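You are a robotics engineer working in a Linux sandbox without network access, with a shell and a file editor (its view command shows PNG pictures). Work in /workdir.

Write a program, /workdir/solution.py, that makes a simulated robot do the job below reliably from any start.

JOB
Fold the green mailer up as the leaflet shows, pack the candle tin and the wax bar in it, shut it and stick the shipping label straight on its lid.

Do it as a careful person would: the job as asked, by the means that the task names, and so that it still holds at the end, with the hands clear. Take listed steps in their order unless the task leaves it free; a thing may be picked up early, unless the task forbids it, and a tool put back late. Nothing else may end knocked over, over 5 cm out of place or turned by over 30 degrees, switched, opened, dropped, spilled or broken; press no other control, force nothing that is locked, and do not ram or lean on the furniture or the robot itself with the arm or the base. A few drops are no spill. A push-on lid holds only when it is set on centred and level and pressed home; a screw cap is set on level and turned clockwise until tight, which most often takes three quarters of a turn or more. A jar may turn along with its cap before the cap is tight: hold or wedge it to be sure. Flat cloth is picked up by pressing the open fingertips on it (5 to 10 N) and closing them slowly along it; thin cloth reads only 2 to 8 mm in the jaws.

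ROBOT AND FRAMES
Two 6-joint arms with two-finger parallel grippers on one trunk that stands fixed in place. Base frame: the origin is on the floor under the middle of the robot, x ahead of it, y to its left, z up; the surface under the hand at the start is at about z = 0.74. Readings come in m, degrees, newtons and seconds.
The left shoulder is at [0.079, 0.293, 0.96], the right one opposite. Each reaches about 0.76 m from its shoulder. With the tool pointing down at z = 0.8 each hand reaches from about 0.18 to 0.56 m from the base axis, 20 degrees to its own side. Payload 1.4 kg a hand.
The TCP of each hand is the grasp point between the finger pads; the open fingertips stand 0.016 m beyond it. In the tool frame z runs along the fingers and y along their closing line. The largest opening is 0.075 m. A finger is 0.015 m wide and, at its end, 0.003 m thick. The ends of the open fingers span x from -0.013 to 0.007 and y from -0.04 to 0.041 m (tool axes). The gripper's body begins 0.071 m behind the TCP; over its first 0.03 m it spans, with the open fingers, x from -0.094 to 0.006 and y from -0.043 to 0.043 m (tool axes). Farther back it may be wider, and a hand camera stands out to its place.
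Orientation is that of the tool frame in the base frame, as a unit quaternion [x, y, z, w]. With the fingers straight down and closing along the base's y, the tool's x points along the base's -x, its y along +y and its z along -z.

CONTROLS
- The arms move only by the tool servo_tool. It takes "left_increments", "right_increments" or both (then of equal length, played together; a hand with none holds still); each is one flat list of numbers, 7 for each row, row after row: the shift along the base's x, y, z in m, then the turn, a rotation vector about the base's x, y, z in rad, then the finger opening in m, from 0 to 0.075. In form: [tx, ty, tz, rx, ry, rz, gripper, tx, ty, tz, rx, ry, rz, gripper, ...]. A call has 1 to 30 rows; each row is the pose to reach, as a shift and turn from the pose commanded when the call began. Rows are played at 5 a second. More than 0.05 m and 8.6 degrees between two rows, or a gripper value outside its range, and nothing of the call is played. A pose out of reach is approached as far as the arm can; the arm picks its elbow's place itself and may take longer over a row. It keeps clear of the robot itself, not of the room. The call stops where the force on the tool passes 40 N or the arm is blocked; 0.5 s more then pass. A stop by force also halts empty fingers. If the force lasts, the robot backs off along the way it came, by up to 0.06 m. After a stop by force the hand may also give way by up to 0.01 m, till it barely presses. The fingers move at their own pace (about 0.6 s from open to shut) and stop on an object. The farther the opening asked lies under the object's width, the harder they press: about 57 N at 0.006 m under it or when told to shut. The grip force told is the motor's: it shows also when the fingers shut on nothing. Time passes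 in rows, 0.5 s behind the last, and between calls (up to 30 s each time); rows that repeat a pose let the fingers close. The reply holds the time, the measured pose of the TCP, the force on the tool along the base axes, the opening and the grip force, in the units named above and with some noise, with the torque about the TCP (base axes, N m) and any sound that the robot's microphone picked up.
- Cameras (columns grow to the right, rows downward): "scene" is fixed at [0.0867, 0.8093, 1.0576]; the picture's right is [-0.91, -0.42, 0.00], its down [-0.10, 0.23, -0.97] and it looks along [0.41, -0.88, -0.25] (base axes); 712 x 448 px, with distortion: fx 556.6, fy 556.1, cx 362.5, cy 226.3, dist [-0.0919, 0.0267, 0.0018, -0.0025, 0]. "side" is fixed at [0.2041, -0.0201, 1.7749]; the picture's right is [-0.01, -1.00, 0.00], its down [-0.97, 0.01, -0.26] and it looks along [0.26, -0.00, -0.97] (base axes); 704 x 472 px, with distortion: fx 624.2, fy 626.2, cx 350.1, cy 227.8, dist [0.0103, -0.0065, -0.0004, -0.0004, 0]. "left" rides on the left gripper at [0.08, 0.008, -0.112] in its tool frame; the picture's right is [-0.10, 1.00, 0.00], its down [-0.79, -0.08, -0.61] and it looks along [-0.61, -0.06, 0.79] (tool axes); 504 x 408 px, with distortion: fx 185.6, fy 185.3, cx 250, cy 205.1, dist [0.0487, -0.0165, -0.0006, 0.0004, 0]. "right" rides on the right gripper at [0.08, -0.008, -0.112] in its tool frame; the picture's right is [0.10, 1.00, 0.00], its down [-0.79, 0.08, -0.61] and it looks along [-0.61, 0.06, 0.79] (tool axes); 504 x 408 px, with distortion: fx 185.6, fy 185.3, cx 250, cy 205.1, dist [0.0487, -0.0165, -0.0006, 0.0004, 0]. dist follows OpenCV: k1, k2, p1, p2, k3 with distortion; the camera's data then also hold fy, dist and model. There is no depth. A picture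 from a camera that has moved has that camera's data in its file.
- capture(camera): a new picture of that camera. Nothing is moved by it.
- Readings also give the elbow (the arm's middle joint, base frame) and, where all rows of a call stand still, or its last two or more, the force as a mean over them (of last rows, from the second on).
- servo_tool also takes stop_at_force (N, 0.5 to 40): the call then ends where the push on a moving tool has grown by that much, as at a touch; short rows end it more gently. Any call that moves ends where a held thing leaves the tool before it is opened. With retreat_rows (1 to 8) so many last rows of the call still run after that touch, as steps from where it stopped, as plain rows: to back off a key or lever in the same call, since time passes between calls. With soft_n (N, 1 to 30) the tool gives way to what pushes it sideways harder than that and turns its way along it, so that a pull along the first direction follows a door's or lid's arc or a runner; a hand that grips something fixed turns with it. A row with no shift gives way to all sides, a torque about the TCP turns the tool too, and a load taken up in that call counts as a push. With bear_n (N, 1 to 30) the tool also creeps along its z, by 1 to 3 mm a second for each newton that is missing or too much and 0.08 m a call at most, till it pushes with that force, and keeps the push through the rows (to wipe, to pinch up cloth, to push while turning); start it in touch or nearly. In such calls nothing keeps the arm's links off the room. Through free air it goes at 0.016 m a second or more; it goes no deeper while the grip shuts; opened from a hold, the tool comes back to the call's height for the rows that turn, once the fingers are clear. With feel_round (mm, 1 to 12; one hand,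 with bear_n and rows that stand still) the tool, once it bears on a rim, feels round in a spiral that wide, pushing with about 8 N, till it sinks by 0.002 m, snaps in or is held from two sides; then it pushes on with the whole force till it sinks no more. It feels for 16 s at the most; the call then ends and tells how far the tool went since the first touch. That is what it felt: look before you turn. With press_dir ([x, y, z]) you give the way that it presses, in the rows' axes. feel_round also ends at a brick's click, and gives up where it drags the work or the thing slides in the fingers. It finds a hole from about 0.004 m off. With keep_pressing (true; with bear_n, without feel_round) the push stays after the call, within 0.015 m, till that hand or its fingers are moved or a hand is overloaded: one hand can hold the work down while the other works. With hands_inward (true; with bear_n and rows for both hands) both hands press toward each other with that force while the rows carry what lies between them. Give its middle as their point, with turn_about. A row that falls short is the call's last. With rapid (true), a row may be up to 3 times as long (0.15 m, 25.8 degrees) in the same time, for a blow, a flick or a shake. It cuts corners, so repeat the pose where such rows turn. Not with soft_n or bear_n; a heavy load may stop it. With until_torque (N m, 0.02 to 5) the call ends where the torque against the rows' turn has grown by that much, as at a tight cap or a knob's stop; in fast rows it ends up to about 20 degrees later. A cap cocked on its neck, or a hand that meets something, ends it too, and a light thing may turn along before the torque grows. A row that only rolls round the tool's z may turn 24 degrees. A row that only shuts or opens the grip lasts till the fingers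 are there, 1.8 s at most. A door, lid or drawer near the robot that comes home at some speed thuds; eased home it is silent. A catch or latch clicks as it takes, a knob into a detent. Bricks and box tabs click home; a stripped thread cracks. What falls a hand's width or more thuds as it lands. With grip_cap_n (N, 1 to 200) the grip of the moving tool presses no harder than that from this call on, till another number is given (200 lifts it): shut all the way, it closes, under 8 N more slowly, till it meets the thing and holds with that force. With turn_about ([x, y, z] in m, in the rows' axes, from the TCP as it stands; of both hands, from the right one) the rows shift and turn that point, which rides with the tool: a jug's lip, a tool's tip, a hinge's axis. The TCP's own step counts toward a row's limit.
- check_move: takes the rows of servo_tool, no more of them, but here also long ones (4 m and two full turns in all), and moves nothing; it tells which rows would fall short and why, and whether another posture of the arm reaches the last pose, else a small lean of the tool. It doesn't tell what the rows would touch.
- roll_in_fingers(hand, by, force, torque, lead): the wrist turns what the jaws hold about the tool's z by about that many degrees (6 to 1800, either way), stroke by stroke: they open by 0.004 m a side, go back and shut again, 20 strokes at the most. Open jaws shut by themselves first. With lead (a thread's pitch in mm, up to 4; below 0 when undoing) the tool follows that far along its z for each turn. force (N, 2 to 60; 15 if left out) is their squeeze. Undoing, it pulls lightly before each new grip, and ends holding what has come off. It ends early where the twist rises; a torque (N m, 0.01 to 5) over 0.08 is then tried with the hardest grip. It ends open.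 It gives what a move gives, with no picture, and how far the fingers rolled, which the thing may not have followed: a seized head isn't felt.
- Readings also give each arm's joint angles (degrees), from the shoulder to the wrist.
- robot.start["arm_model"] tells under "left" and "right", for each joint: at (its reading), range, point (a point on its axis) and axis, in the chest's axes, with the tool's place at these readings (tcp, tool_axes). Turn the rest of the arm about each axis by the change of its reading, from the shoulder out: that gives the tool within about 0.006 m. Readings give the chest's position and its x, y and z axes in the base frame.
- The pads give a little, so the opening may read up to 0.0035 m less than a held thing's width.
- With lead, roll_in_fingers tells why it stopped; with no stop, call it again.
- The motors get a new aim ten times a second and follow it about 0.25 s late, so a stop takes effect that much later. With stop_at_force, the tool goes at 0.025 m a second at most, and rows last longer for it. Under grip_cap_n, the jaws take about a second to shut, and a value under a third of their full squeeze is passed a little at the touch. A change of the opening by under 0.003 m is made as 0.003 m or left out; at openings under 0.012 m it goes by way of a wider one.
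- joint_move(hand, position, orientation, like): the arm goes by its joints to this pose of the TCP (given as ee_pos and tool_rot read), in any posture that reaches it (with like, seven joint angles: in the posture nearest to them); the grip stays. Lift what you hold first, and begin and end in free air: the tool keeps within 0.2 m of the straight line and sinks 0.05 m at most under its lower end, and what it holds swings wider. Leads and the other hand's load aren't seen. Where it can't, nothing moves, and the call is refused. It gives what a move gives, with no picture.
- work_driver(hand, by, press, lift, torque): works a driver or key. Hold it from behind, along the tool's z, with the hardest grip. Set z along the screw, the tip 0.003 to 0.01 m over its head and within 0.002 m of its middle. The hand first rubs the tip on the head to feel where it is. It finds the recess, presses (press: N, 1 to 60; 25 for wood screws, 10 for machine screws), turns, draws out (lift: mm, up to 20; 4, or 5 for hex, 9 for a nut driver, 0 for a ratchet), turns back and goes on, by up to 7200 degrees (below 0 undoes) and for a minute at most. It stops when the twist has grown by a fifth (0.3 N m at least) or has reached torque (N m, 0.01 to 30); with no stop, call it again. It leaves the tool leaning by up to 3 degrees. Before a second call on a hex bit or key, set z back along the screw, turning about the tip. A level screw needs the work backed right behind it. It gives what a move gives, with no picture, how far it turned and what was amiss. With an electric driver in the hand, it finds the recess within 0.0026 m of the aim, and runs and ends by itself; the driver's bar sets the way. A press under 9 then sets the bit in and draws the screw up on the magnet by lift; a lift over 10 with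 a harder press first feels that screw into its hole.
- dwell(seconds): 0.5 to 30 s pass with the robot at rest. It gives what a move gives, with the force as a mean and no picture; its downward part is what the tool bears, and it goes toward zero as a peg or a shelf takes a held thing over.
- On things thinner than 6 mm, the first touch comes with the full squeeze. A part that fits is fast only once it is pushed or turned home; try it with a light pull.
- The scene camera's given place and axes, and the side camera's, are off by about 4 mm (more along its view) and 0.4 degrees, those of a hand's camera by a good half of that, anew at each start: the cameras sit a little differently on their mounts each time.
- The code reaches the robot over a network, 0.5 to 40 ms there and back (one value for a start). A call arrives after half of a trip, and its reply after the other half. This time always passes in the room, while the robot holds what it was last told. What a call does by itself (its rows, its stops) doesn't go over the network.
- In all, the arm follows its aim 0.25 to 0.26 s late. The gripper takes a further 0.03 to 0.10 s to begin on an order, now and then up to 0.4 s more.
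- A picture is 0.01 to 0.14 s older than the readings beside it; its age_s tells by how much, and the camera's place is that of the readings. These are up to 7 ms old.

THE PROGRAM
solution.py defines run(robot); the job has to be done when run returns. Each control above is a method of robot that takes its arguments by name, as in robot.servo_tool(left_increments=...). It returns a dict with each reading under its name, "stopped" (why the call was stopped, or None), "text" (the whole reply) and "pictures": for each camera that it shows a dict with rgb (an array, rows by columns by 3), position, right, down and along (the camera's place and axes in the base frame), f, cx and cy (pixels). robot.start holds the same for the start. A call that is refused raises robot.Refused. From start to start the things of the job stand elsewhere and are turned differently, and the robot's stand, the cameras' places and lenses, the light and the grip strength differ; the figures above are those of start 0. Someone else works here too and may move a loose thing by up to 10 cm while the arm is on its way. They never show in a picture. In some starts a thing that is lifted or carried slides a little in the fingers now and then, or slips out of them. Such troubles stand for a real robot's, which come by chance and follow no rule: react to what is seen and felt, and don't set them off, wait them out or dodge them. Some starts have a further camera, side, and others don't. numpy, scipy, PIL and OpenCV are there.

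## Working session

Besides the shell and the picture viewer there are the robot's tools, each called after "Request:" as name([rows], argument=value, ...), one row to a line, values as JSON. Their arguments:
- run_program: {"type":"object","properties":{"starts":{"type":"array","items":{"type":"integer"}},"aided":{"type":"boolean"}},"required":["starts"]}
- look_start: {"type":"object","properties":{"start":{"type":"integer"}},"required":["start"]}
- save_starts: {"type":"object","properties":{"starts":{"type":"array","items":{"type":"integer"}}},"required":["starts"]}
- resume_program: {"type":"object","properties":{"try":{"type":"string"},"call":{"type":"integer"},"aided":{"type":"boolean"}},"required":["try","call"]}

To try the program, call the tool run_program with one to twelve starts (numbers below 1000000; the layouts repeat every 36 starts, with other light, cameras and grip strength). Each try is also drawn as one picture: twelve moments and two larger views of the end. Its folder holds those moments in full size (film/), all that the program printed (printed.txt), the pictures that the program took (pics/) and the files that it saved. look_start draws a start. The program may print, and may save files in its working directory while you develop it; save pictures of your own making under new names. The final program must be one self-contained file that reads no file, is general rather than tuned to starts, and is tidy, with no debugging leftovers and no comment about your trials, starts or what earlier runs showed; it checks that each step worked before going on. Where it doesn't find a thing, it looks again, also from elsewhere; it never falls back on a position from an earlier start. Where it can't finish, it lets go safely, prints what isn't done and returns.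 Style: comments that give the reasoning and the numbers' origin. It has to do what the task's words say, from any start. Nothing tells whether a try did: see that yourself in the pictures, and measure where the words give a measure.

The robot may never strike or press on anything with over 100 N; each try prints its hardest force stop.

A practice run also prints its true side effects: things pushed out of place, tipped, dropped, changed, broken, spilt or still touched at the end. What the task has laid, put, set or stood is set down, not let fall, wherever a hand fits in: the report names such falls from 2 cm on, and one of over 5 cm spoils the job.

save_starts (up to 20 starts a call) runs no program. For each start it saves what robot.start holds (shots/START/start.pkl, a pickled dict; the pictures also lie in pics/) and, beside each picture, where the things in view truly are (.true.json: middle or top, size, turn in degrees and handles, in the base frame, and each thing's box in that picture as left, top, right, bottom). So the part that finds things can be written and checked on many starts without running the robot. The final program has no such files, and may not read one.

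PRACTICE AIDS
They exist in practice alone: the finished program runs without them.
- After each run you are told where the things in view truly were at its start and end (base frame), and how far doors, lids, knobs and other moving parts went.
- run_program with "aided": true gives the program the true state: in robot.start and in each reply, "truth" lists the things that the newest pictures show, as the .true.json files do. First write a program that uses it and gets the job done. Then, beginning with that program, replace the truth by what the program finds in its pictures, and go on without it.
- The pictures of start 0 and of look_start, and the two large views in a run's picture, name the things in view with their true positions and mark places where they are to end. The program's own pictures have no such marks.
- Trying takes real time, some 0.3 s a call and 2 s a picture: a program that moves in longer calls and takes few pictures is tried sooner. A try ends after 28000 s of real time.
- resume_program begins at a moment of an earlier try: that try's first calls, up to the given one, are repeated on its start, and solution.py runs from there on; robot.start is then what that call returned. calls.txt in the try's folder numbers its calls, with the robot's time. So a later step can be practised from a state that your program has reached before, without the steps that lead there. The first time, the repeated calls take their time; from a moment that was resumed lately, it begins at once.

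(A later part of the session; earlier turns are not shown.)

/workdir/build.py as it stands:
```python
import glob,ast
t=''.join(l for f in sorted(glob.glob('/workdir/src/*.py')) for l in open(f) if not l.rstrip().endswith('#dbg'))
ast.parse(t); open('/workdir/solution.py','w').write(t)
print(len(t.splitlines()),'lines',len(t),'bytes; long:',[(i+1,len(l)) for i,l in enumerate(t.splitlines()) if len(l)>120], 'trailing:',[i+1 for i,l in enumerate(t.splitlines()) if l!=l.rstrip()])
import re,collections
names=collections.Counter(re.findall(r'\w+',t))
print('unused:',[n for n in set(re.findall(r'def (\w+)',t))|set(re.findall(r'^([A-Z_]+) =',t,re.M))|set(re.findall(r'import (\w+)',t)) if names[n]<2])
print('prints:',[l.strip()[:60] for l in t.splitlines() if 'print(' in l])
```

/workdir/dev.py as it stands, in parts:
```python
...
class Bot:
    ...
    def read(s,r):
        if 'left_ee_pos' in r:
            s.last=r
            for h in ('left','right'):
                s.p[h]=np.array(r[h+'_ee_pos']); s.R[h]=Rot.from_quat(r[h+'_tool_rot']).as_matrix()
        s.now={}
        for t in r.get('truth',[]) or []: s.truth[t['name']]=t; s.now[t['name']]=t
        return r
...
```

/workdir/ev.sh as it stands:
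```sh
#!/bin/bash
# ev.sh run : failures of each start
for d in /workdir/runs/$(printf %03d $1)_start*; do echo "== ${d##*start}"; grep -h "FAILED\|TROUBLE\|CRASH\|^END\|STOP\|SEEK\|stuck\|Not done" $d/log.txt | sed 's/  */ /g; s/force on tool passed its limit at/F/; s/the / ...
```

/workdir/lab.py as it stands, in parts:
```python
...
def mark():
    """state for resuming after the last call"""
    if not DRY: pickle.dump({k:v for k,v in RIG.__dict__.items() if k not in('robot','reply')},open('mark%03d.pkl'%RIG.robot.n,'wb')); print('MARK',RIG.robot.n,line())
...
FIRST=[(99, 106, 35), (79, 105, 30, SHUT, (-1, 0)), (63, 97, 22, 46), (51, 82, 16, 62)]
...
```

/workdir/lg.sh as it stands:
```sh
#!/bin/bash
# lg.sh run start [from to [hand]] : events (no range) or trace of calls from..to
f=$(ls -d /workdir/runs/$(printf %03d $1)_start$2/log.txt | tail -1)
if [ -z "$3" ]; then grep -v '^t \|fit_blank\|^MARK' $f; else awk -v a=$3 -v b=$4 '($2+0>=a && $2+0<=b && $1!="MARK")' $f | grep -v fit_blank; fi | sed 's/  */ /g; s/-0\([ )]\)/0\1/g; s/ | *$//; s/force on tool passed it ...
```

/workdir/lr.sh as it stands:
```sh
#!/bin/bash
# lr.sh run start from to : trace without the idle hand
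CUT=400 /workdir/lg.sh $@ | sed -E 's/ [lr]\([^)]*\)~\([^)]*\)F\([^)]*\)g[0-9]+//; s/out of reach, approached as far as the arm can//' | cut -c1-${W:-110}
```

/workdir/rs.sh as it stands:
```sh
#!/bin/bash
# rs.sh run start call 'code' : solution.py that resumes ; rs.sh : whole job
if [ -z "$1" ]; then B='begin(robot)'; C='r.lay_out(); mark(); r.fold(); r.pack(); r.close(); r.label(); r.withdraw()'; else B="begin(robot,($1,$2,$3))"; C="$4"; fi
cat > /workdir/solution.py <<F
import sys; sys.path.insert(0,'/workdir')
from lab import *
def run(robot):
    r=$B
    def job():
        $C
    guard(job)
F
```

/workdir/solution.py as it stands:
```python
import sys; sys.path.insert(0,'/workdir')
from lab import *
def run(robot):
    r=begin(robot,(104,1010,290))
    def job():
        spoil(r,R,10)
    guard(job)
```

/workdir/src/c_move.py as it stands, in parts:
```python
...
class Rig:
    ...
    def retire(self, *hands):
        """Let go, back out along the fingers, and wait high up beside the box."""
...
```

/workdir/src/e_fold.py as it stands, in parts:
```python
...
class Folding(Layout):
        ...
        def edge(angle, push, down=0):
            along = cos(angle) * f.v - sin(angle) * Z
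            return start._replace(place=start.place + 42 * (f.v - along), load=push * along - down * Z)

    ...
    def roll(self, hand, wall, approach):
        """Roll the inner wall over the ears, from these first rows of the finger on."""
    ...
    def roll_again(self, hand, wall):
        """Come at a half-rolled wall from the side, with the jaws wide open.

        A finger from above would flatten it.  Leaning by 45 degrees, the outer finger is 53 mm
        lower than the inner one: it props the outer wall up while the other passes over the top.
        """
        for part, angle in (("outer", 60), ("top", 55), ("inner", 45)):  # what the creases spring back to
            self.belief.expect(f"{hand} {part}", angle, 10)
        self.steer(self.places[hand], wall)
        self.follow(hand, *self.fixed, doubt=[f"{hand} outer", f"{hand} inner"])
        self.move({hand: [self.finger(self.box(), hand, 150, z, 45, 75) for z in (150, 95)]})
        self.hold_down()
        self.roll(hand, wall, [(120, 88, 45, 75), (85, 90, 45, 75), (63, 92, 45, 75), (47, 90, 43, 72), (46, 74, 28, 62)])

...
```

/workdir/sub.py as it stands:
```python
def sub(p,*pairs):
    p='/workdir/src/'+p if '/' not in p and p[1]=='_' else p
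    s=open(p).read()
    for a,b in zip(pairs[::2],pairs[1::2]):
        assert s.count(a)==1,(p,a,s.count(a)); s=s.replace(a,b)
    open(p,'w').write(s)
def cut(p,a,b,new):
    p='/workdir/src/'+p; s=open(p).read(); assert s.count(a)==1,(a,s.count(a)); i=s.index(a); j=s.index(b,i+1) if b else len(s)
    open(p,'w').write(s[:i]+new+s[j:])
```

```bash
cd /workdir; ./lr.sh 109 1010 320 338 | cut -c1-125; ./ev.sh 109; grep EXTRA runs/109*/log.txt | cut -c1-80;  grep "MARK.*roll" runs/101_start{216,237,241,245}/log.txt
```

```text
320 hold_down:266 L(-53 57 41)~(0 0 0)F(-1 1 15)g3
321 sweep:275 R(-10 -143 61)~(2 2 0)F(-4 -2 2)g75
322 sweep:275 R(-11 -107 65)~(3 1 -1)F(-4 -1 2)g75
323 sweep:275 R(-11 -87 64)~(2 3 0)F(-3 -2 2)g75 | Rout=58 Rbe=64
324 sweep:275 R(-8 -69 66)~(0 2 -1)F(-4 -3 1)g72 | Rout=81 Rfe=88 Rbe=82
325 sweep:275 R(-7 -66 61)~(-3 -2 -2)F(-4 -3 1)g62 | Rout=84 Rbe=85
326 sweep:275 R(-9 -71 58)~(-3 -2 -1)F(-3 -4 0)g60 | Rin=45 Rtop=59 Rout=78 Rbe=80
327 sweep:275 R(-12 -71 47)~(-1 -1 -2)F(-4 -4 1)g53 | Rin=50 Rtop=67 Rout=79
328 sweep:275 R(-12 -69 36)~(-1 -2 -3)F(-4 -4 3)g48 | Rin=66 Rtop=62 Rout=84 Rbe=85
329 sweep:275 R(-11 -71 24)~(-1 -3 -2)F(2 1 2)g42 | Rout=87 Rtop=75 Rbe=87
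330 sweep:275 R(-11 -74 17)~(-1 -3 -1)F(-5 -3 2)g33 | Rin=68 Rtop=85
331 sweep:275 R(-11 -81 17)~(-1 -2 -2)F(-2 -1 2)g23 | Rin=90 Rout=89 Rtop=77 Rbe=89
332 sweep:275 R(-10 -83 18)~(-2 -4 2)F(4 4 0)g18 | Rin=92 Rtop=78
333 latch:323 R(-12 -85 23)~(-2 -2 4)F(5 3 -2)g9 | Rin=111 Rtop=69 (401 72 2 1 0)
334 latch:323 R(-11 -85 25)~(-2 -1 4)F(4 4 -3)g14 | Rin=107
335 latch:323 R(-11 -86 26)~(-1 0 4)F(2 2 0)g9 | Rin=108 Rtop=72
336 latch:327 R(-11 -84 23)~(1 0 5)F(6 3 7)g9
337 latch:327 R(-11 -84 23)~(0 0 4)F(4 2 8)g9
338 latch:327 R(-11 -84 22)~(1 0 2)F(-4 -3 10)g9 | (399 71 0 0 -1)
== 1010
 STOP 300 sweep:275 (right hand): held thing left tool; commanded 
END 361 lab(143 -395 75 20) lid=3 F=89 B=46 Lwing=0 Rwing=0
  EXTRA 352 latch:327 {'heard': 'click'}
runs/101_start216/log.txt:MARK 196 roll:268
runs/101_start216/log.txt:MARK 307 roll:268
runs/101_start237/log.txt:MARK 243 roll:268
runs/101_start237/log.txt:MARK 338 roll:268
runs/101_start241/log.txt:MARK 273 roll:268
runs/101_start241/log.txt:MARK 381 roll:268
runs/101_start245/log.txt:MARK 255 roll:268
runs/101_start245/log.txt:MARK 358 roll:268
```

```bash
cd /workdir; ./rs.sh 101 216 196 'spoil(r,L,9)'
```

```text
(no output)
```

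Request:
resume_program(try="101_start216", call=196, aided=true)

```text
start 216: the program ran to its end; ended at 354 s after 142 calls; force stops 0; side effects: sp mailer front is still touched; sp mailer left side is still touched; sp mailer left roll is still touched; sp mailer left inner is still touched; picture: runs/110_start216/film.png
truly, at the start (base frame, m): green mailer middle [0.432, -0.02, 0.741], turned -91.0 degrees; candle tin middle [0.351, 0.291, 0.75], turned -88.0 degrees; green mailer inside top [0.436, -0.02, 0.743], turned -91.0 degrees; wax bar middle [0.488, 0.309, 0.749], turned -94.0 degrees; shipping label middle [0.538, -0.32, 0.815], turned -87.0 degrees; green mailer left front ear middle [0.358, 0.092, 0.741], turned to -0.0 degrees (shut 90.0, open 0.0); green mailer right front ear middle [0.354, -0.128, 0.741], turned to -0.0 degrees (shut 90.0, open 0.0); green mailer front wall middle [0.354, -0.018, 0.741], turned to 0.0 degrees (shut 90.0, open 0.0); green mailer left inner wall middle [0.435, 0.174, 0.741], turned to -0.0 degrees (shut 90.0, open 0.0); green mailer left wall top middle [0.435, 0.14, 0.741], turned to -0.0 degrees (shut 90.0, open 0.0); green mailer left outer wall middle [0.434, 0.105, 0.741], turned to -0.0 degrees (shut 90.0, open 0.0); green mailer right outer wall middle [0.43, -0.145, 0.741], turned to -0.0 degrees (shut 90.0, open 0.0); green mailer right wall top middle [0.429, -0.179, 0.741], turned to -0.0 degrees (shut 90.0, open 0.0); green mailer right inner wall middle [0.429, -0.213, 0.741], turned to -0.0 degrees (shut 90.0, open 0.0); green mailer left back ear middle [0.51, 0.089, 0.741], turned to 0.0 degrees (shut 90.0, open 0.0); green mailer right back ear middle [0.507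, -0.131, 0.741], turned to 0.0 degrees (shut 90.0, open 0.0)
truly, at the end (base frame, m): green mailer middle [0.384, 0.026, 0.748], turned -90.0 degrees; candle tin middle [0.351, 0.291, 0.75], turned -88.0 degrees; green mailer inside top [0.388, 0.026, 0.75], turned -90.0 degrees; wax bar middle [0.488, 0.309, 0.749], turned -94.0 degrees; shipping label middle [0.538, -0.32, 0.815], turned -87.0 degrees; green mailer left outer wall middle [0.384, 0.121, 0.785], turned to 83.3 degrees (shut 90.0, open 0.0); green mailer left inner wall middle [0.385, 0.099, 0.804], turned to 125.0 degrees (shut 90.0, open 0.0); green mailer left front ear middle [0.345, 0.115, 0.789], turned to 86.1 degrees (shut 90.0, open 0.0); green mailer left wall top middle [0.385, 0.123, 0.82], turned to 6.2 degrees (shut 90.0, open 0.0); green mailer front wall middle [0.326, 0.024, 0.778], turned to 66.7 degrees (shut 90.0, open 0.0); green mailer left back ear middle [0.438, 0.116, 0.788], turned to 84.2 degrees (shut 90.0, open 0.0); green mailer right front ear middle [0.334, -0.084, 0.774], turned to 22.0 degrees (shut 90.0, open 0.0); green mailer back wall middle [0.454, 0.025, 0.77], turned to 45.0 degrees (shut 90.0, open 0.0); green mailer right outer wall middle [0.385, -0.099, 0.743], turned to 1.4 degrees (shut 90.0, open 0.0); green mailer left lid wing middle [0.505, 0.127, 0.83], turned to 1.1 degrees (shut 90.0, open 0.0); green mailer right wall top middle [0.385, -0.134, 0.742], turned to 1.1 degrees (shut 90.0, open 0.0)
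truly, parts that move: green mailer left front ear turns from 90 (shut) to 0 (open) degrees: -0 at the start, -0 to 156.6 on the way, 86.1 at the end; green mailer right front ear turns from 90 (shut) to 0 (open) degrees: -0 at the start, -0 to 48.6 on the way, 22 at the end; green mailer front wall turns from 90 (shut) to 0 (open) degrees: 0 at the start, -26.5 to 111.9 on the way, 66.7 at the end; green mailer left inner wall turns from 90 (shut) to 0 (open) degrees: -0 at the start, -0 to 128 on the way, 125 at the end; green mailer left wall top turns from 90 (shut) to 0 (open) degrees: -0 at the start, -3.4 to 101.5 on the way, 6.2 at the end; green mailer left outer wall turns from 90 (shut) to 0 (open) degrees: -0 at the start, -0 to 91 on the way, 83.3 at the end; green mailer right outer wall turns from 90 (shut) to 0 (open) degrees: -0 at the start, -7.6 to 1.5 on the way, 1.4 at the end; green mailer right wall top turns from 90 (shut) to 0 (open) degrees: -0 at the start, -0 to 5.8 on the way, 1.1 at the end
```

```bash
cd /workdir; ./lr.sh 110 216 208 250 | grep -v "hold_down\|steer" | cut -c1-125; ./ev.sh 110; grep EXTRA runs/110*/log.txt | cut -c1-80
```

```text
208 regain:186 L(-7 80 18)~(2 3 -3)F(0 0 1)g49 | Lin=48
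209 regain:186 L(-4 81 53)~(-2 2 2)F(0 0 -2)g49 | Lin=39 Ltop=81 Lout=81 Lfe=85 Lbe=83
210 regain:186 L(-2 80 160)~(-4 4 2)F(1 0 -2)g49 | Lin=28 Ltop=58 Lfe=78 Lbe=64 Lout=51
211 regain:186 L(-80 202 180)~(3 -3 0)F(3 1 1)g30
 chose 216 B 43>43/44
 see 216 follow:42 403 Lfe=71/78? Lout=-0/51 Ltop=0/58 Lin=0/28 err(-2 1 -2 -1 0 0) 
 chose 221 Lout 60>60/51 Lin 45>45/28
 see 221 follow:42 669 Lfe=70/78? Lin=42/28? err(-2 1 -1 0 0 0) 
222 roll_again:301 L(-10 179 70)~(5 -1 -2)F(0 -1 2)g75
228 turn_front:313 R(-54 -26 50)~(-6 -1 0)F(-1 -1 4)g2 | F=81 (390 14 0 0 -1)
229 sweep:275 L(-4 151 60)~(3 -3 0)F(-5 0 1)g75 | Lout=49
230 sweep:275 L(-4 114 62)~(2 -2 2)F(3 1 -2)g75 | Ltop=60 Lout=58 Lfe=81
231 sweep:275 L(-4 91 66)~(2 -1 1)F(2 1 -2)g75 | Ltop=62 Lout=60
232 sweep:275 L(-5 86 60)~(3 -8 6)F(2 5 1)g73 | Lin=37 Lbe=66 (388 11 0 0 -2)
 STOP 233 sweep:275 (left hand): held thing left tool; commanded p
233 sweep:275 L(-4 84 54)~(0 -9 9)F(0 0 0)g63 | Lin=102 Ltop=8 Lout=64 Lfe=84 Lbe=69
234 sweep:275 R(-55 -25 49)~(-5 1 1)F(-2 -4 12)g2
235 sweep:275 L(-4 83 56)~(0 -8 8)F(-2 2 -4)g63 | Lin=100
236 turn_front:313 R(-67 -25 47)~(-3 1 0)F(1 2 5)g2 | Ltop=11 Lout=66 Lfe=78 F=67 Lbe=71
237 sweep:275 L(-9 74 63)~(-3 -4 2)F(-5 4 -3)g59 | Lin=119 Ltop=-3 Lout=75 Lfe=83 F=72 Lbe=78 (394 14 10 6 -2)
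 STOP 238 sweep:275 (left hand): held thing left tool; commanded p
238 sweep:275 L(-7 72 54)~(1 -1 -4)F(0 0 1)g54 | Lin=82 Ltop=28 Lout=86 F=66 Lfe=87 Lbe=86 lid=3 (388 12 0 0 0
239 sweep:275 R(-65 -26 47)~(-5 2 0)F(0 1 5)g2
240 sweep:275 L(-8 72 52)~(1 -1 -2)F(0 2 3)g54 | Ltop=30
241 sweep:275 L(-6 75 37)~(3 -1 -2)F(-1 1 2)g47 | Lin=90 Ltop=42 Lout=84 Lbe=84
242 sweep:275 L(-6 76 25)~(4 0 -2)F(-2 3 3)g41 | Lin=98 Ltop=47
243 sweep:275 L(-3 80 18)~(3 0 -1)F(-3 2 2)g31 | Lin=105 Lout=87 Ltop=52 Lbe=87
244 sweep:275 L(-3 85 17)~(2 0 -1)F(0 -1 2)g22 | Lin=111 Ltop=56
245 sweep:275 L(-3 88 19)~(2 2 2)F(4 -2 -2)g17 | Lin=115 Lout=89 Lfe=89
246 latch:323 L(-3 91 22)~(1 3 5)F(1 -1 -6)g9 | Lin=120 Ltop=60 Lbe=90
247 latch:323 L(-2 92 26)~(-1 4 4)F(1 -2 -4)g14 | Lin=117
248 latch:323 L(-1 92 27)~(-3 5 3)F(-4 2 0)g9 | Lin=120
249 latch:327 L(-3 92 26)~(-1 5 3)F(3 -3 8)g9
250 latch:327 L(-3 92 25)~(-1 5 1)F(3 -2 12)g9
== 216
 STOP 233 sweep:275 (left hand): held thing left tool; commanded p
 STOP 238 sweep:275 (left hand): held thing left tool; commanded p
 FAILED 300 left tab did not click ('latch', 332)
 STOP 326 turn_front:313 (left hand): held thing left tool; commanded p
 FAILED 338 left inner wall did not come down ('require', 30)
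TROUBLE left inner wall did not come down
```

```bash
cd /workdir; cat > /tmp/e.py <<'E'
from sub import *
sub('e_fold.py',
'[(120, 88, 45, 75), (85, 90, 45, 75), (63, 92, 45, 75), (47, 90, 43, 72), (46, 74, 28, 62)]','''[(112, 74, 45, 58), (88, 78, 45, 58), (70, 83, 45, 58), (59, 84, 43, 56),
                               (52, 74, 28, 55)]''',
'150, z, 45, 75) for z in (150, 95)','155, z, 45, 58) for z in (150, 80)',
'''from the side, with the jaws wide open.

        A finger from above would flatten it.  Leaning by 45 degrees, the outer finger is 53 mm
        lower than the inner one: it props the outer wall up while the other passes over the top.
''','''from the side; a finger from above would flatten it.

        Leaning by 45 degrees, the outer finger is 41 mm lower than the inner one: it props the outer
        wall up while the other passes over the top.  Jaws wider than the inner wall's 61 mm would
        catch it by its edge.
''')
E
PYTHONPATH=/workdir python3 /tmp/e.py
```

```text
(no output)
```

Request:
resume_program(try="101_start216", call=196, aided=true)

```text
start 216: the program ran to its end; ended at 270 s after 62 calls; force stops 0; side effects: sp mailer front is still touched; picture: runs/111_start216/film.png
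truly, at the start (base frame, m): green mailer middle [0.432, -0.02, 0.741], turned -91.0 degrees; candle tin middle [0.351, 0.291, 0.75], turned -88.0 degrees; green mailer inside top [0.436, -0.02, 0.743], turned -91.0 degrees; wax bar middle [0.488, 0.309, 0.749], turned -94.0 degrees; shipping label middle [0.538, -0.32, 0.815], turned -87.0 degrees; green mailer left front ear middle [0.358, 0.092, 0.741], turned to -0.0 degrees (shut 90.0, open 0.0); green mailer right front ear middle [0.354, -0.128, 0.741], turned to -0.0 degrees (shut 90.0, open 0.0); green mailer front wall middle [0.354, -0.018, 0.741], turned to 0.0 degrees (shut 90.0, open 0.0); green mailer left inner wall middle [0.435, 0.174, 0.741], turned to -0.0 degrees (shut 90.0, open 0.0); green mailer left wall top middle [0.435, 0.14, 0.741], turned to -0.0 degrees (shut 90.0, open 0.0); green mailer left outer wall middle [0.434, 0.105, 0.741], turned to -0.0 degrees (shut 90.0, open 0.0); green mailer right outer wall middle [0.43, -0.145, 0.741], turned to -0.0 degrees (shut 90.0, open 0.0); green mailer right wall top middle [0.429, -0.179, 0.741], turned to -0.0 degrees (shut 90.0, open 0.0); green mailer right inner wall middle [0.429, -0.213, 0.741], turned to -0.0 degrees (shut 90.0, open 0.0); green mailer left back ear middle [0.51, 0.089, 0.741], turned to 0.0 degrees (shut 90.0, open 0.0); green mailer right back ear middle [0.507, -0.131, 0.741], turned to 0.0 degrees (shut 90.0, open 0.0)
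truly, at the end (base frame, m): green mailer middle [0.387, 0.017, 0.741], turned -90.0 degrees; candle tin middle [0.351, 0.291, 0.75], turned -88.0 degrees; green mailer inside top [0.391, 0.017, 0.743], turned -90.0 degrees; wax bar middle [0.488, 0.309, 0.749], turned -94.0 degrees; shipping label middle [0.538, -0.32, 0.815], turned -87.0 degrees; green mailer front wall middle [0.329, 0.017, 0.77], turned to 67.4 degrees (shut 90.0, open 0.0); green mailer right front ear middle [0.336, -0.092, 0.772], turned to 22.0 degrees (shut 90.0, open 0.0); green mailer right outer wall middle [0.387, -0.108, 0.742], turned to 0.5 degrees (shut 90.0, open 0.0); green mailer left front ear middle [0.348, 0.107, 0.777], turned to 89.0 degrees (shut 90.0, open 0.0); green mailer left inner wall middle [0.387, 0.104, 0.775], turned to 99.2 degrees (shut 90.0, open 0.0); green mailer back wall middle [0.456, 0.017, 0.764], turned to 44.5 degrees (shut 90.0, open 0.0); green mailer left wall top middle [0.387, 0.108, 0.805], turned to 80.1 degrees (shut 90.0, open 0.0); green mailer right wall top middle [0.387, -0.143, 0.742], turned to 1.1 degrees (shut 90.0, open 0.0); green mailer left outer wall middle [0.387, 0.111, 0.773], turned to 89.2 degrees (shut 90.0, open 0.0); green mailer right back ear middle [0.455, -0.093, 0.762], turned to 0.1 degrees (shut 90.0, open 0.0); green mailer right inner wall middle [0.387, -0.177, 0.743], turned to 0.4 degrees (shut 90.0, open 0.0)
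truly, parts that move: green mailer left front ear turns from 90 (shut) to 0 (open) degrees: -0 at the start, -0 to 95 on the way, 89 at the end; green mailer right front ear turns from 90 (shut) to 0 (open) degrees: -0 at the start, -0 to 22 on the way, 22 at the end; green mailer front wall turns from 90 (shut) to 0 (open) degrees: 0 at the start, 0 to 82 on the way, 67.4 at the end; green mailer left inner wall turns from 90 (shut) to 0 (open) degrees: -0 at the start, -0 to 111.3 on the way, 99.2 at the end; green mailer left wall top turns from 90 (shut) to 0 (open) degrees: -0 at the start, -0 to 102.3 on the way, 80.1 at the end; green mailer left outer wall turns from 90 (shut) to 0 (open) degrees: -0 at the start, -0 to 91 on the way, 89.2 at the end; green mailer right outer wall turns from 90 (shut) to 0 (open) degrees: -0 at the start, -0 to 0.8 on the way, 0.5 at the end; green mailer right wall top turns from 90 (shut) to 0 (open) degrees: -0 at the start, -0 to 1.2 on the way, 1.1 at the end
```

```bash
cd /workdir; ./lr.sh 111 216 229 248 | grep -v "hold_down\|steer" | cut -c1-125; ./ev.sh 111; grep EXTRA runs/111*/log.txt | cut -c1-80; ./rs.sh 101 237 338 'spoil(r,R,4)'
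```

```text
229 sweep:275 L(-6 137 53)~(3 -3 1)F(-4 0 2)g58 | Ltop=61
230 sweep:275 L(-5 111 56)~(3 -2 2)F(4 2 -2)g58 | Ltop=67 Lout=65 Lfe=83 Lbe=70
231 sweep:275 L(-6 92 63)~(3 -1 2)F(4 2 -1)g58 | Lout=68 Lbe=72
232 sweep:275 L(-5 81 64)~(2 -1 3)F(0 2 -3)g58 | Ltop=58 Lout=80 Lfe=87 Lbe=82
233 sweep:275 L(-2 76 63)~(-1 2 0)F(0 1 -2)g55 | Ltop=63 Lout=84 Lbe=85
234 turn_front:315 R(-66 -26 47)~(-3 -2 0)F(2 1 7)g2 | Ltop=67 Lin=25 Lout=81 F=67 Lfe=85 Lbe=82 (389 16 0 0 -
235 sweep:275 L(-3 76 62)~(-4 3 -2)F(-4 2 1)g58 | Lin=27 Ltop=73
236 sweep:275 L(-8 78 48)~(-2 1 -3)F(-3 2 4)g53 | Lin=41 Ltop=77 Lout=79
237 sweep:275 L(-8 74 35)~(-1 4 -2)F(0 0 1)g47 | Lin=45 Ltop=85 Lout=85 Lfe=87 Lbe=86
238 sweep:275 L(-8 76 25)~(-1 4 -2)F(-2 1 2)g41 | Lin=48 Lout=88 Ltop=95 Lbe=88
239 sweep:275 L(-9 81 18)~(0 4 -2)F(-4 2 3)g31 | Lin=54 Ltop=102 Lfe=89
240 sweep:275 L(-8 85 17)~(0 6 -2)F(1 -1 5)g25 | Lin=60
 STOP 241 sweep:275 (left hand): held thing left tool; commanded p
241 sweep:275 L(-8 93 18)~(0 4 3)F(-1 0 -1)g18 | Lout=89 Lin=106 Ltop=71
242 sweep:275 R(-64 -26 47)~(-4 -1 0)F(-1 0 5)g2
243 sweep:275 L(-7 93 19)~(0 4 1)F(0 0 -2)g18
244 latch:325 L(-7 93 22)~(0 5 4)F(2 -2 0)g9 | Lin=111 Ltop=69 Lbe=90
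245 latch:325 L(-4 93 26)~(0 4 2)F(2 -3 -3)g14 | Lin=107 Ltop=71
246 latch:325 L(-4 93 26)~(0 4 2)F(2 -3 0)g9 | Lin=111 Ltop=69
247 latch:329 L(-5 93 25)~(1 4 2)F(1 -2 6)g9 | Lin=108 Ltop=72
248 latch:329 L(-5 93 25)~(0 4 0)F(0 -2 8)g9
== 216
 STOP 241 sweep:275 (left hand): held thing left tool; commanded p
END 258 lab(151 -337 75 3) lid=3 F=67 B=44 Lwing=1
  EXTRA 249 latch:329 {'heard': 'click'}
```

Request:
resume_program(try="101_start237", call=338, aided=true)

```text
start 237: the program ran to its end; ended at 407 s after 51 calls; force stops 0; side effects: sp mailer front is still touched; picture: runs/112_start237/film.png
truly, at the start (base frame, m): green mailer middle [0.461, 0.065, 0.741], turned -73.0 degrees; candle tin middle [0.657, 0.315, 0.75], turned -79.0 degrees; green mailer inside top [0.465, 0.066, 0.743], turned -73.0 degrees; wax bar middle [0.569, 0.405, 0.749], turned -70.0 degrees; shipping label middle [0.628, -0.242, 0.815], turned -96.0 degrees; green mailer left inner wall middle [0.403, 0.25, 0.741], turned to -0.0 degrees (shut 90.0, open 0.0); green mailer left wall top middle [0.413, 0.217, 0.741], turned to -0.0 degrees (shut 90.0, open 0.0); green mailer left outer wall middle [0.424, 0.184, 0.741], turned to -0.0 degrees (shut 90.0, open 0.0); green mailer left front ear middle [0.355, 0.147, 0.741], turned to -0.0 degrees (shut 90.0, open 0.0); green mailer left back ear middle [0.501, 0.192, 0.741], turned to 0.0 degrees (shut 90.0, open 0.0); green mailer right front ear middle [0.421, -0.063, 0.741], turned to -0.0 degrees (shut 90.0, open 0.0); green mailer front wall middle [0.387, 0.041, 0.741], turned to 0.0 degrees (shut 90.0, open 0.0); green mailer left lid wing middle [0.577, 0.21, 0.741], turned to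 0.0 degrees (shut 90.0, open 0.0); green mailer right outer wall middle [0.498, -0.055, 0.741], turned to -0.0 degrees (shut 90.0, open 0.0); green mailer back wall middle [0.536, 0.088, 0.741], turned to -0.0 degrees (shut 90.0, open 0.0); green mailer right wall top middle [0.508, -0.088, 0.741], turned to -0.0 degrees (shut 90.0, open 0.0)
truly, at the end (base frame, m): green mailer middle [0.398, 0.015, 0.742], turned -90.0 degrees; candle tin middle [0.657, 0.315, 0.75], turned -79.0 degrees; green mailer inside top [0.402, 0.015, 0.743], turned -90.0 degrees; wax bar middle [0.508, 0.41, 0.749], turned 0.0 degrees; shipping label middle [0.628, -0.242, 0.815], turned -96.0 degrees; green mailer left front ear middle [0.371, 0.105, 0.772], turned to 89.4 degrees (shut 90.0, open 0.0); green mailer left wall top middle [0.398, 0.105, 0.805], turned to 80.2 degrees (shut 90.0, open 0.0); green mailer left inner wall middle [0.398, 0.101, 0.775], turned to 99.1 degrees (shut 90.0, open 0.0); green mailer left outer wall middle [0.398, 0.108, 0.773], turned to 89.6 degrees (shut 90.0, open 0.0); green mailer front wall middle [0.351, 0.015, 0.773], turned to 88.7 degrees (shut 90.0, open 0.0); green mailer left back ear middle [0.451, 0.105, 0.777], turned to 89.1 degrees (shut 90.0, open 0.0); green mailer back wall middle [0.467, 0.015, 0.764], turned to 45.5 degrees (shut 90.0, open 0.0); green mailer right front ear middle [0.371, -0.075, 0.772], turned to 89.4 degrees (shut 90.0, open 0.0); green mailer right inner wall middle [0.398, -0.072, 0.775], turned to 99.6 degrees (shut 90.0, open 0.0); green mailer right wall top middle [0.398, -0.075, 0.805], turned to 79.6 degrees (shut 90.0, open 0.0); green mailer right outer wall middle [0.398, -0.079, 0.773], turned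 to 89.6 degrees (shut 90.0, open 0.0)
truly, parts that move: green mailer left inner wall turns from 90 (shut) to 0 (open) degrees: -0 at the start, -0 to 110.5 on the way, 99.1 at the end; green mailer left wall top turns from 90 (shut) to 0 (open) degrees: -0 at the start, -0 to 100.8 on the way, 80.2 at the end; green mailer left outer wall turns from 90 (shut) to 0 (open) degrees: -0 at the start, -0 to 90.4 on the way, 89.6 at the end; green mailer left front ear turns from 90 (shut) to 0 (open) degrees: -0 at the start, -0 to 147.6 on the way, 89.4 at the end; green mailer left back ear turns from 90 (shut) to 0 (open) degrees: 0 at the start, 0 to 121.8 on the way, 89.1 at the end; green mailer right front ear turns from 90 (shut) to 0 (open) degrees: -0 at the start, -0 to 155.2 on the way, 89.4 at the end; green mailer front wall turns from 90 (shut) to 0 (open) degrees: 0 at the start, -26.4 to 111.9 on the way, 88.7 at the end; green mailer left lid wing turns from 90 (shut) to 0 (open) degrees: 0 at the start, 0 to 0.6 on the way, 0.6 at the end
```

```bash
cd /workdir; ./lr.sh 112 237 342 378 | grep -v "hold_down\|steer" | cut -c1-115; ./ev.sh 112; grep EXTRA runs/112*/log.txt | cut -c1-80
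cat >> lab.py <<'E'
def jolt(r,hand,at):
    """practice: a real force stop in this row of the roll"""
    wall=LEANING if hand==L else 91; count=[0]; cls=type(r); old=cls.track
    def track(self,*a,**k):
        count[0]+=1
        if count[0] in at: k['stop_at_force']=0.5
        return old(self,*a,**k)
    cls.track=track; r.roll(hand,wall,FIRST); cls.track=old; r.retire(hand)
E
```

```text
342 sweep:275 R(-5 -76 74)~(-1 -4 -4)F(-5 -1 2)g62 | Rtop=55
 QUIT 342
343 regain:186 R(-6 -76 75)~(0 -4 -5)F(0 -1 1)g75 | Rtop=56
344 regain:186 R(-5 -92 106)~(-2 0 2)F(-1 0 -2)g75 | Rin=5 Rtop=39 Rout=86 Rbe=86
345 regain:186 R(-3 -92 159)~(-4 0 3)F(1 2 -2)g75 | Rin=1 Rtop=28 B=46 Rfe=84 Rout=50
346 regain:186 R(-70 -198 181)~(0 -1 -1)F(4 -1 0)g30
 chose 351 B 45>45/46
 see 351 follow:42 389 F=77/89 B=58/46 Rfe=72/84? Rtop=0/28 err(7 2 -3 0 -4 0) 
 chose 356 Rout 60>60/nan Rin 45>-21/1
 see 356 follow:42 550 Rfe=71/84? Rtop=49/28? Rin=-22/1? err(1 3 -1 0 0 0) 
357 roll_again:302 R(-7 -174 64)~(2 1 -4)F(0 0 2)g58 | Rbe=62
361 sweep:275 R(-4 -133 53)~(-1 2 -2)F(0 -1 2)g58 | Rout=69 Rfe=87 Rbe=73
362 sweep:275 R(-7 -108 54)~(1 2 1)F(4 -1 -1)g58 | Rout=88 Rfe=89 Rbe=88
363 sweep:275 R(-8 -90 60)~(2 3 3)F(0 -3 -2)g58 | Rtop=48 Rout=90 Rin=6 Rbe=90
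364 sweep:275 R(-6 -76 65)~(1 0 1)F(0 -2 -2)g55 | Rtop=53 Rin=8
365 sweep:275 R(-2 -69 65)~(-2 -4 -3)F(-2 0 1)g55 | Rtop=64 Rin=10
366 sweep:275 R(-3 -75 61)~(-3 -3 -3)F(-4 -2 2)g58 | Rtop=82 Rout=86 Rbe=86
367 sweep:275 R(-5 -75 48)~(-2 -1 -4)F(-3 -3 4)g53 | Rtop=87 Rin=27 Rout=84 Rbe=85
368 sweep:275 R(-6 -71 35)~(-2 -4 -3)F(-2 -2 3)g47 | Rin=47 Rtop=82 Rout=86 Rbe=86
369 sweep:275 R(-7 -73 23)~(-1 -3 -2)F(-4 -2 2)g41 | Rout=89 Rtop=96 Rbe=88
370 sweep:275 R(-5 -76 18)~(-2 -4 -3)F(-5 -2 2)g33 | Rin=55 Rtop=98
371 sweep:275 R(-6 -80 18)~(-1 -5 -3)F(-1 0 3)g24 | Rin=68 Rtop=94
 STOP 372 sweep:275 (right hand): held thing left tool; commanded 
372 sweep:275 R(-5 -83 19)~(-2 -8 1)F(-4 -2 0)g18 | Rin=94 Rtop=76
373 sweep:275 L(-47 55 41)~(-1 2 1)F(-1 3 14)g2
374 sweep:275 R(-6 -84 18)~(-1 -7 1)F(4 3 -1)g18
375 latch:325 R(-4 -88 21)~(-1 -6 4)F(1 3 -3)g11 | Rin=108 Rtop=70
376 latch:325 R(-4 -89 26)~(-1 -5 3)F(2 3 -4)g14 | (398 15 0 0 0)
377 latch:325 R(-4 -89 26)~(-1 -4 3)F(-2 0 0)g10 | Rin=111
378 latch:329 R(-4 -89 25)~(-1 -4 3)F(4 4 8)g10 | Rin=108 Rtop=72
== 237
 STOP 372 sweep:275 (right hand): held thing left tool; commanded 
END 389 lab(230 -257 75 -6) lid=3 F=89 B=46 Lwing=1
  EXTRA 380 latch:329 {'heard': 'click'}
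```

```bash
cd /workdir; ./rs.sh 104 1010 290 'jolt(r,R,(3,7,11,12))'
```

```text
(no output)
```

Request:
resume_program(try="104_start1010", call=290, aided=true)

```text
start 1010: the program ran to its end; ended at 348 s after 39 calls; force stops 0; side effects: sp mailer front is still touched; picture: runs/113_start1010/film.png
truly, at the start (base frame, m): green mailer middle [0.474, -0.016, 0.741], turned -78.0 degrees; candle tin middle [0.685, 0.241, 0.75], turned -6.0 degrees; green mailer inside top [0.478, -0.015, 0.743], turned -78.0 degrees; wax bar middle [0.546, 0.28, 0.749], turned 140.0 degrees; shipping label middle [0.536, -0.326, 0.815], turned -71.0 degrees; green mailer front wall middle [0.398, -0.032, 0.741], turned to 0.0 degrees (shut 90.0, open 0.0); green mailer right front ear middle [0.423, -0.139, 0.741], turned to -0.0 degrees (shut 90.0, open 0.0); green mailer left front ear middle [0.377, 0.076, 0.741], turned to -0.0 degrees (shut 90.0, open 0.0); green mailer right outer wall middle [0.501, -0.138, 0.741], turned to -0.0 degrees (shut 90.0, open 0.0); green mailer right wall top middle [0.508, -0.172, 0.741], turned to -0.0 degrees (shut 90.0, open 0.0); green mailer right inner wall middle [0.515, -0.205, 0.741], turned to -0.0 degrees (shut 90.0, open 0.0); green mailer left outer wall middle [0.448, 0.106, 0.741], turned to -0.0 degrees (shut 90.0, open 0.0); green mailer back wall middle [0.551, 0.001, 0.741], turned to -0.0 degrees (shut 90.0, open 0.0); green mailer right back ear middle [0.572, -0.107, 0.741], turned to 0.0 degrees (shut 90.0, open 0.0); green mailer left wall top middle [0.441, 0.141, 0.741], turned to -0.0 degrees (shut 90.0, open 0.0); green mailer left back ear middle [0.526, 0.108, 0.741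], turned to 0.0 degrees (shut 90.0, open 0.0)
truly, at the end (base frame, m): green mailer middle [0.408, 0.07, 0.744], turned -91.0 degrees; candle tin middle [0.685, 0.241, 0.75], turned -6.0 degrees; green mailer inside top [0.411, 0.07, 0.745], turned -91.0 degrees; wax bar middle [0.546, 0.28, 0.749], turned 140.0 degrees; shipping label middle [0.536, -0.326, 0.815], turned -71.0 degrees; green mailer left wall top middle [0.408, 0.161, 0.806], turned to 79.8 degrees (shut 90.0, open 0.0); green mailer left inner wall middle [0.408, 0.157, 0.776], turned to 99.5 degrees (shut 90.0, open 0.0); green mailer left outer wall middle [0.409, 0.164, 0.774], turned to 89.6 degrees (shut 90.0, open 0.0); green mailer front wall middle [0.36, 0.071, 0.774], turned to 89.4 degrees (shut 90.0, open 0.0); green mailer left back ear middle [0.461, 0.159, 0.779], turned to 89.1 degrees (shut 90.0, open 0.0); green mailer back wall middle [0.475, 0.069, 0.768], turned to 46.4 degrees (shut 90.0, open 0.0); green mailer right front ear middle [0.379, -0.019, 0.774], turned to 89.4 degrees (shut 90.0, open 0.0); green mailer right inner wall middle [0.405, -0.016, 0.778], turned to 98.5 degrees (shut 90.0, open 0.0); green mailer right wall top middle [0.405, -0.02, 0.808], turned to 80.7 degrees (shut 90.0, open 0.0); green mailer right outer wall middle [0.405, -0.023, 0.776], turned to 89.6 degrees (shut 90.0, open 0.0); green mailer left lid wing middle [0.527, 0.173, 0.824], turned to 0.5 degrees (shut 90.0, open 0.0)
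truly, parts that move: green mailer front wall turns from 90 (shut) to 0 (open) degrees: 0 at the start, 0 to 89.4 on the way, 89.4 at the end; green mailer right front ear turns from 90 (shut) to 0 (open) degrees: -0 at the start, -0 to 90 on the way, 89.4 at the end; green mailer left front ear turns from 90 (shut) to 0 (open) degrees: -0 at the start, -0 to -0 on the way, -0 at the end; green mailer right outer wall turns from 90 (shut) to 0 (open) degrees: -0 at the start, -0 to 90.4 on the way, 89.6 at the end; green mailer right wall top turns from 90 (shut) to 0 (open) degrees: -0 at the start, -0 to 98.5 on the way, 80.7 at the end; green mailer right inner wall turns from 90 (shut) to 0 (open) degrees: -0 at the start, -0 to 104.4 on the way, 98.5 at the end; green mailer left outer wall turns from 90 (shut) to 0 (open) degrees: -0 at the start, -0 to 89.6 on the way, 89.6 at the end; green mailer back wall turns from 90 (shut) to 0 (open) degrees: -0 at the start, -0 to 46.4 on the way, 46.4 at the end
```

```bash
cd /workdir; ./lr.sh 113 1010 291 325 | grep -v "latch" | cut -c1-105; ./ev.sh 113 | tail -1; grep EXTRA runs/113*/log.txt | cut -c1-80
```

```text
291 sweep:275 R(-8 -93 105)~(1 0 4)F(2 0 -3)g4 | Rin=2 Rtop=4 Ltop=80 Lin=100 Lout=90 F=89 Rout=87 Rfe=89
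292 sweep:275 R(-8 -71 110)~(0 -2 -1)F(-5 -3 0)g4 | Rin=10 Rtop=13 Rout=90 Rbe=90
 STOP 293 sweep:275 (right hand): force on tool changed by as much as 
293 sweep:275 R(-8 -72 110)~(0 -4 -21)F(-5 -2 0)g17 | Rin=12 Rtop=15
 FAILED 293 the arm was stopped (stopped in row 1 (right hand): the force on the tool changed by as mu ('
294 hold_down:266 L(-53 58 41)~(0 0 -2)F(-4 0 7)g3
295 hold_down:266 L(-52 59 42)~(0 -1 1)F(-2 1 13)g3
296 sweep:275 R(-9 -73 94)~(0 -6 -5)F(-4 -3 2)g46 | Rtop=30
297 sweep:275 R(-9 -72 76)~(0 -7 -5)F(-4 -2 2)g62 | Rtop=54
298 sweep:275 R(-9 -71 59)~(1 -5 -4)F(-6 -2 2)g58 | Rtop=83 Rout=84 Rbe=85 B=46
 STOP 299 sweep:275 (right hand): force on tool changed by as much as 
299 sweep:275 R(-9 -72 57)~(1 -1 -15)F(4 2 0)g55 | Rtop=89 Rout=82 Rbe=84
 FAILED 299 the arm was stopped (stopped in row 1 (right hand): the force on the tool changed by as mu ('
300 hold_down:266 L(-53 58 41)~(0 0 -2)F(0 1 8)g3
301 hold_down:266 L(-52 57 42)~(0 0 1)F(1 0 14)g3
302 sweep:275 R(-9 -72 48)~(2 -2 -5)F(-4 -4 5)g55 | Rin=22
303 sweep:275 R(-9 -68 35)~(2 -4 -5)F(-5 -4 2)g48 | Rin=41 Rtop=85 Rout=86 Rbe=87
304 sweep:275 R(-8 -70 24)~(1 -3 -5)F(-5 -4 3)g42 | Rout=89 Rtop=98 Rbe=88
 STOP 305 sweep:275 (right hand): force on tool changed by as much as 
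305 sweep:275 R(-8 -73 23)~(1 -3 -11)F(2 2 0)g33 | Rin=50
 FAILED 305 the arm was stopped (stopped in row 1 (right hand): the force on the tool changed by as mu ('
306 hold_down:266 L(-53 58 41)~(-1 0 -2)F(-1 1 5)g3
307 hold_down:266 L(-54 58 41)~(-1 0 -3)F(-2 2 12)g3
308 hold_down:266 L(-53 57 42)~(0 0 1)F(0 2 16)g3
 STOP 309 sweep:275 (right hand): force on tool changed by as much as 
309 sweep:275 R(-8 -72 24)~(-1 -3 -12)F(0 -2 0)g33
 FAILED 309 the arm was stopped (stopped in row 2 (right hand): the force on the tool changed by as mu ('
310 hold_down:266 L(-54 57 41)~(0 0 -2)F(0 2 6)g3
311 hold_down:266 L(-54 57 41)~(0 0 -4)F(-2 2 12)g3
312 hold_down:266 L(-54 56 42)~(0 0 1)F(1 2 13)g3 | (408 73 0 1 -1)
313 sweep:275 R(-9 -74 16)~(0 -2 -3)F(-4 -4 3)g33 | Rin=56
314 sweep:275 R(-8 -78 16)~(-1 -2 -2)F(4 4 7)g24 | Rin=70 Rtop=93
 STOP 315 sweep:275 (right hand): held thing left tool; commanded 
315 sweep:275 R(-8 -82 16)~(-3 -2 3)F(0 0 0)g17 | Rin=98 Rtop=74
316 sweep:275 L(-53 56 42)~(0 0 0)F(-3 2 12)g3
317 sweep:275 R(-8 -83 17)~(-3 -1 2)F(5 4 -1)g16
324 job:6 R(-11 -81 102)~(-1 1 1)F(-1 -1 -2)g42
325 job:6 R(-10 -80 140)~(-4 -1 3)F(1 0 -1)g42
END 329 lab(135 -394 75 20) F=89 B=46 Lwing=0 Rwing=0
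  EXTRA 320 latch:325 {'heard': 'click'}
```

```bash
cd /workdir; python3 build.py; python3 -m pyflakes solution.py 2>&1 | head; python3 -c "import ast;ast.parse(open('solution.py').read())"; awk 'length>120' solution.py | wc -l; grep -c "dbg\|mark()\|truth\|open(" solution.py; diff sol_103.py solution.py | grep -c '^[<>]'; cp solution.py sol_114.py; rm -rf src_114; cp -r src src_114
```

```text
2038 lines 101994 bytes; long: [] trailing: []
unused: ['numpy', 'run', '__getitem__']
prints: ['print(f"Trying again, because {trouble}.")', 'print(f"Not done: {\', \'.join(list(steps)[done:])}, because {']
python3.13: No module named pyflakes
0
0
60
```

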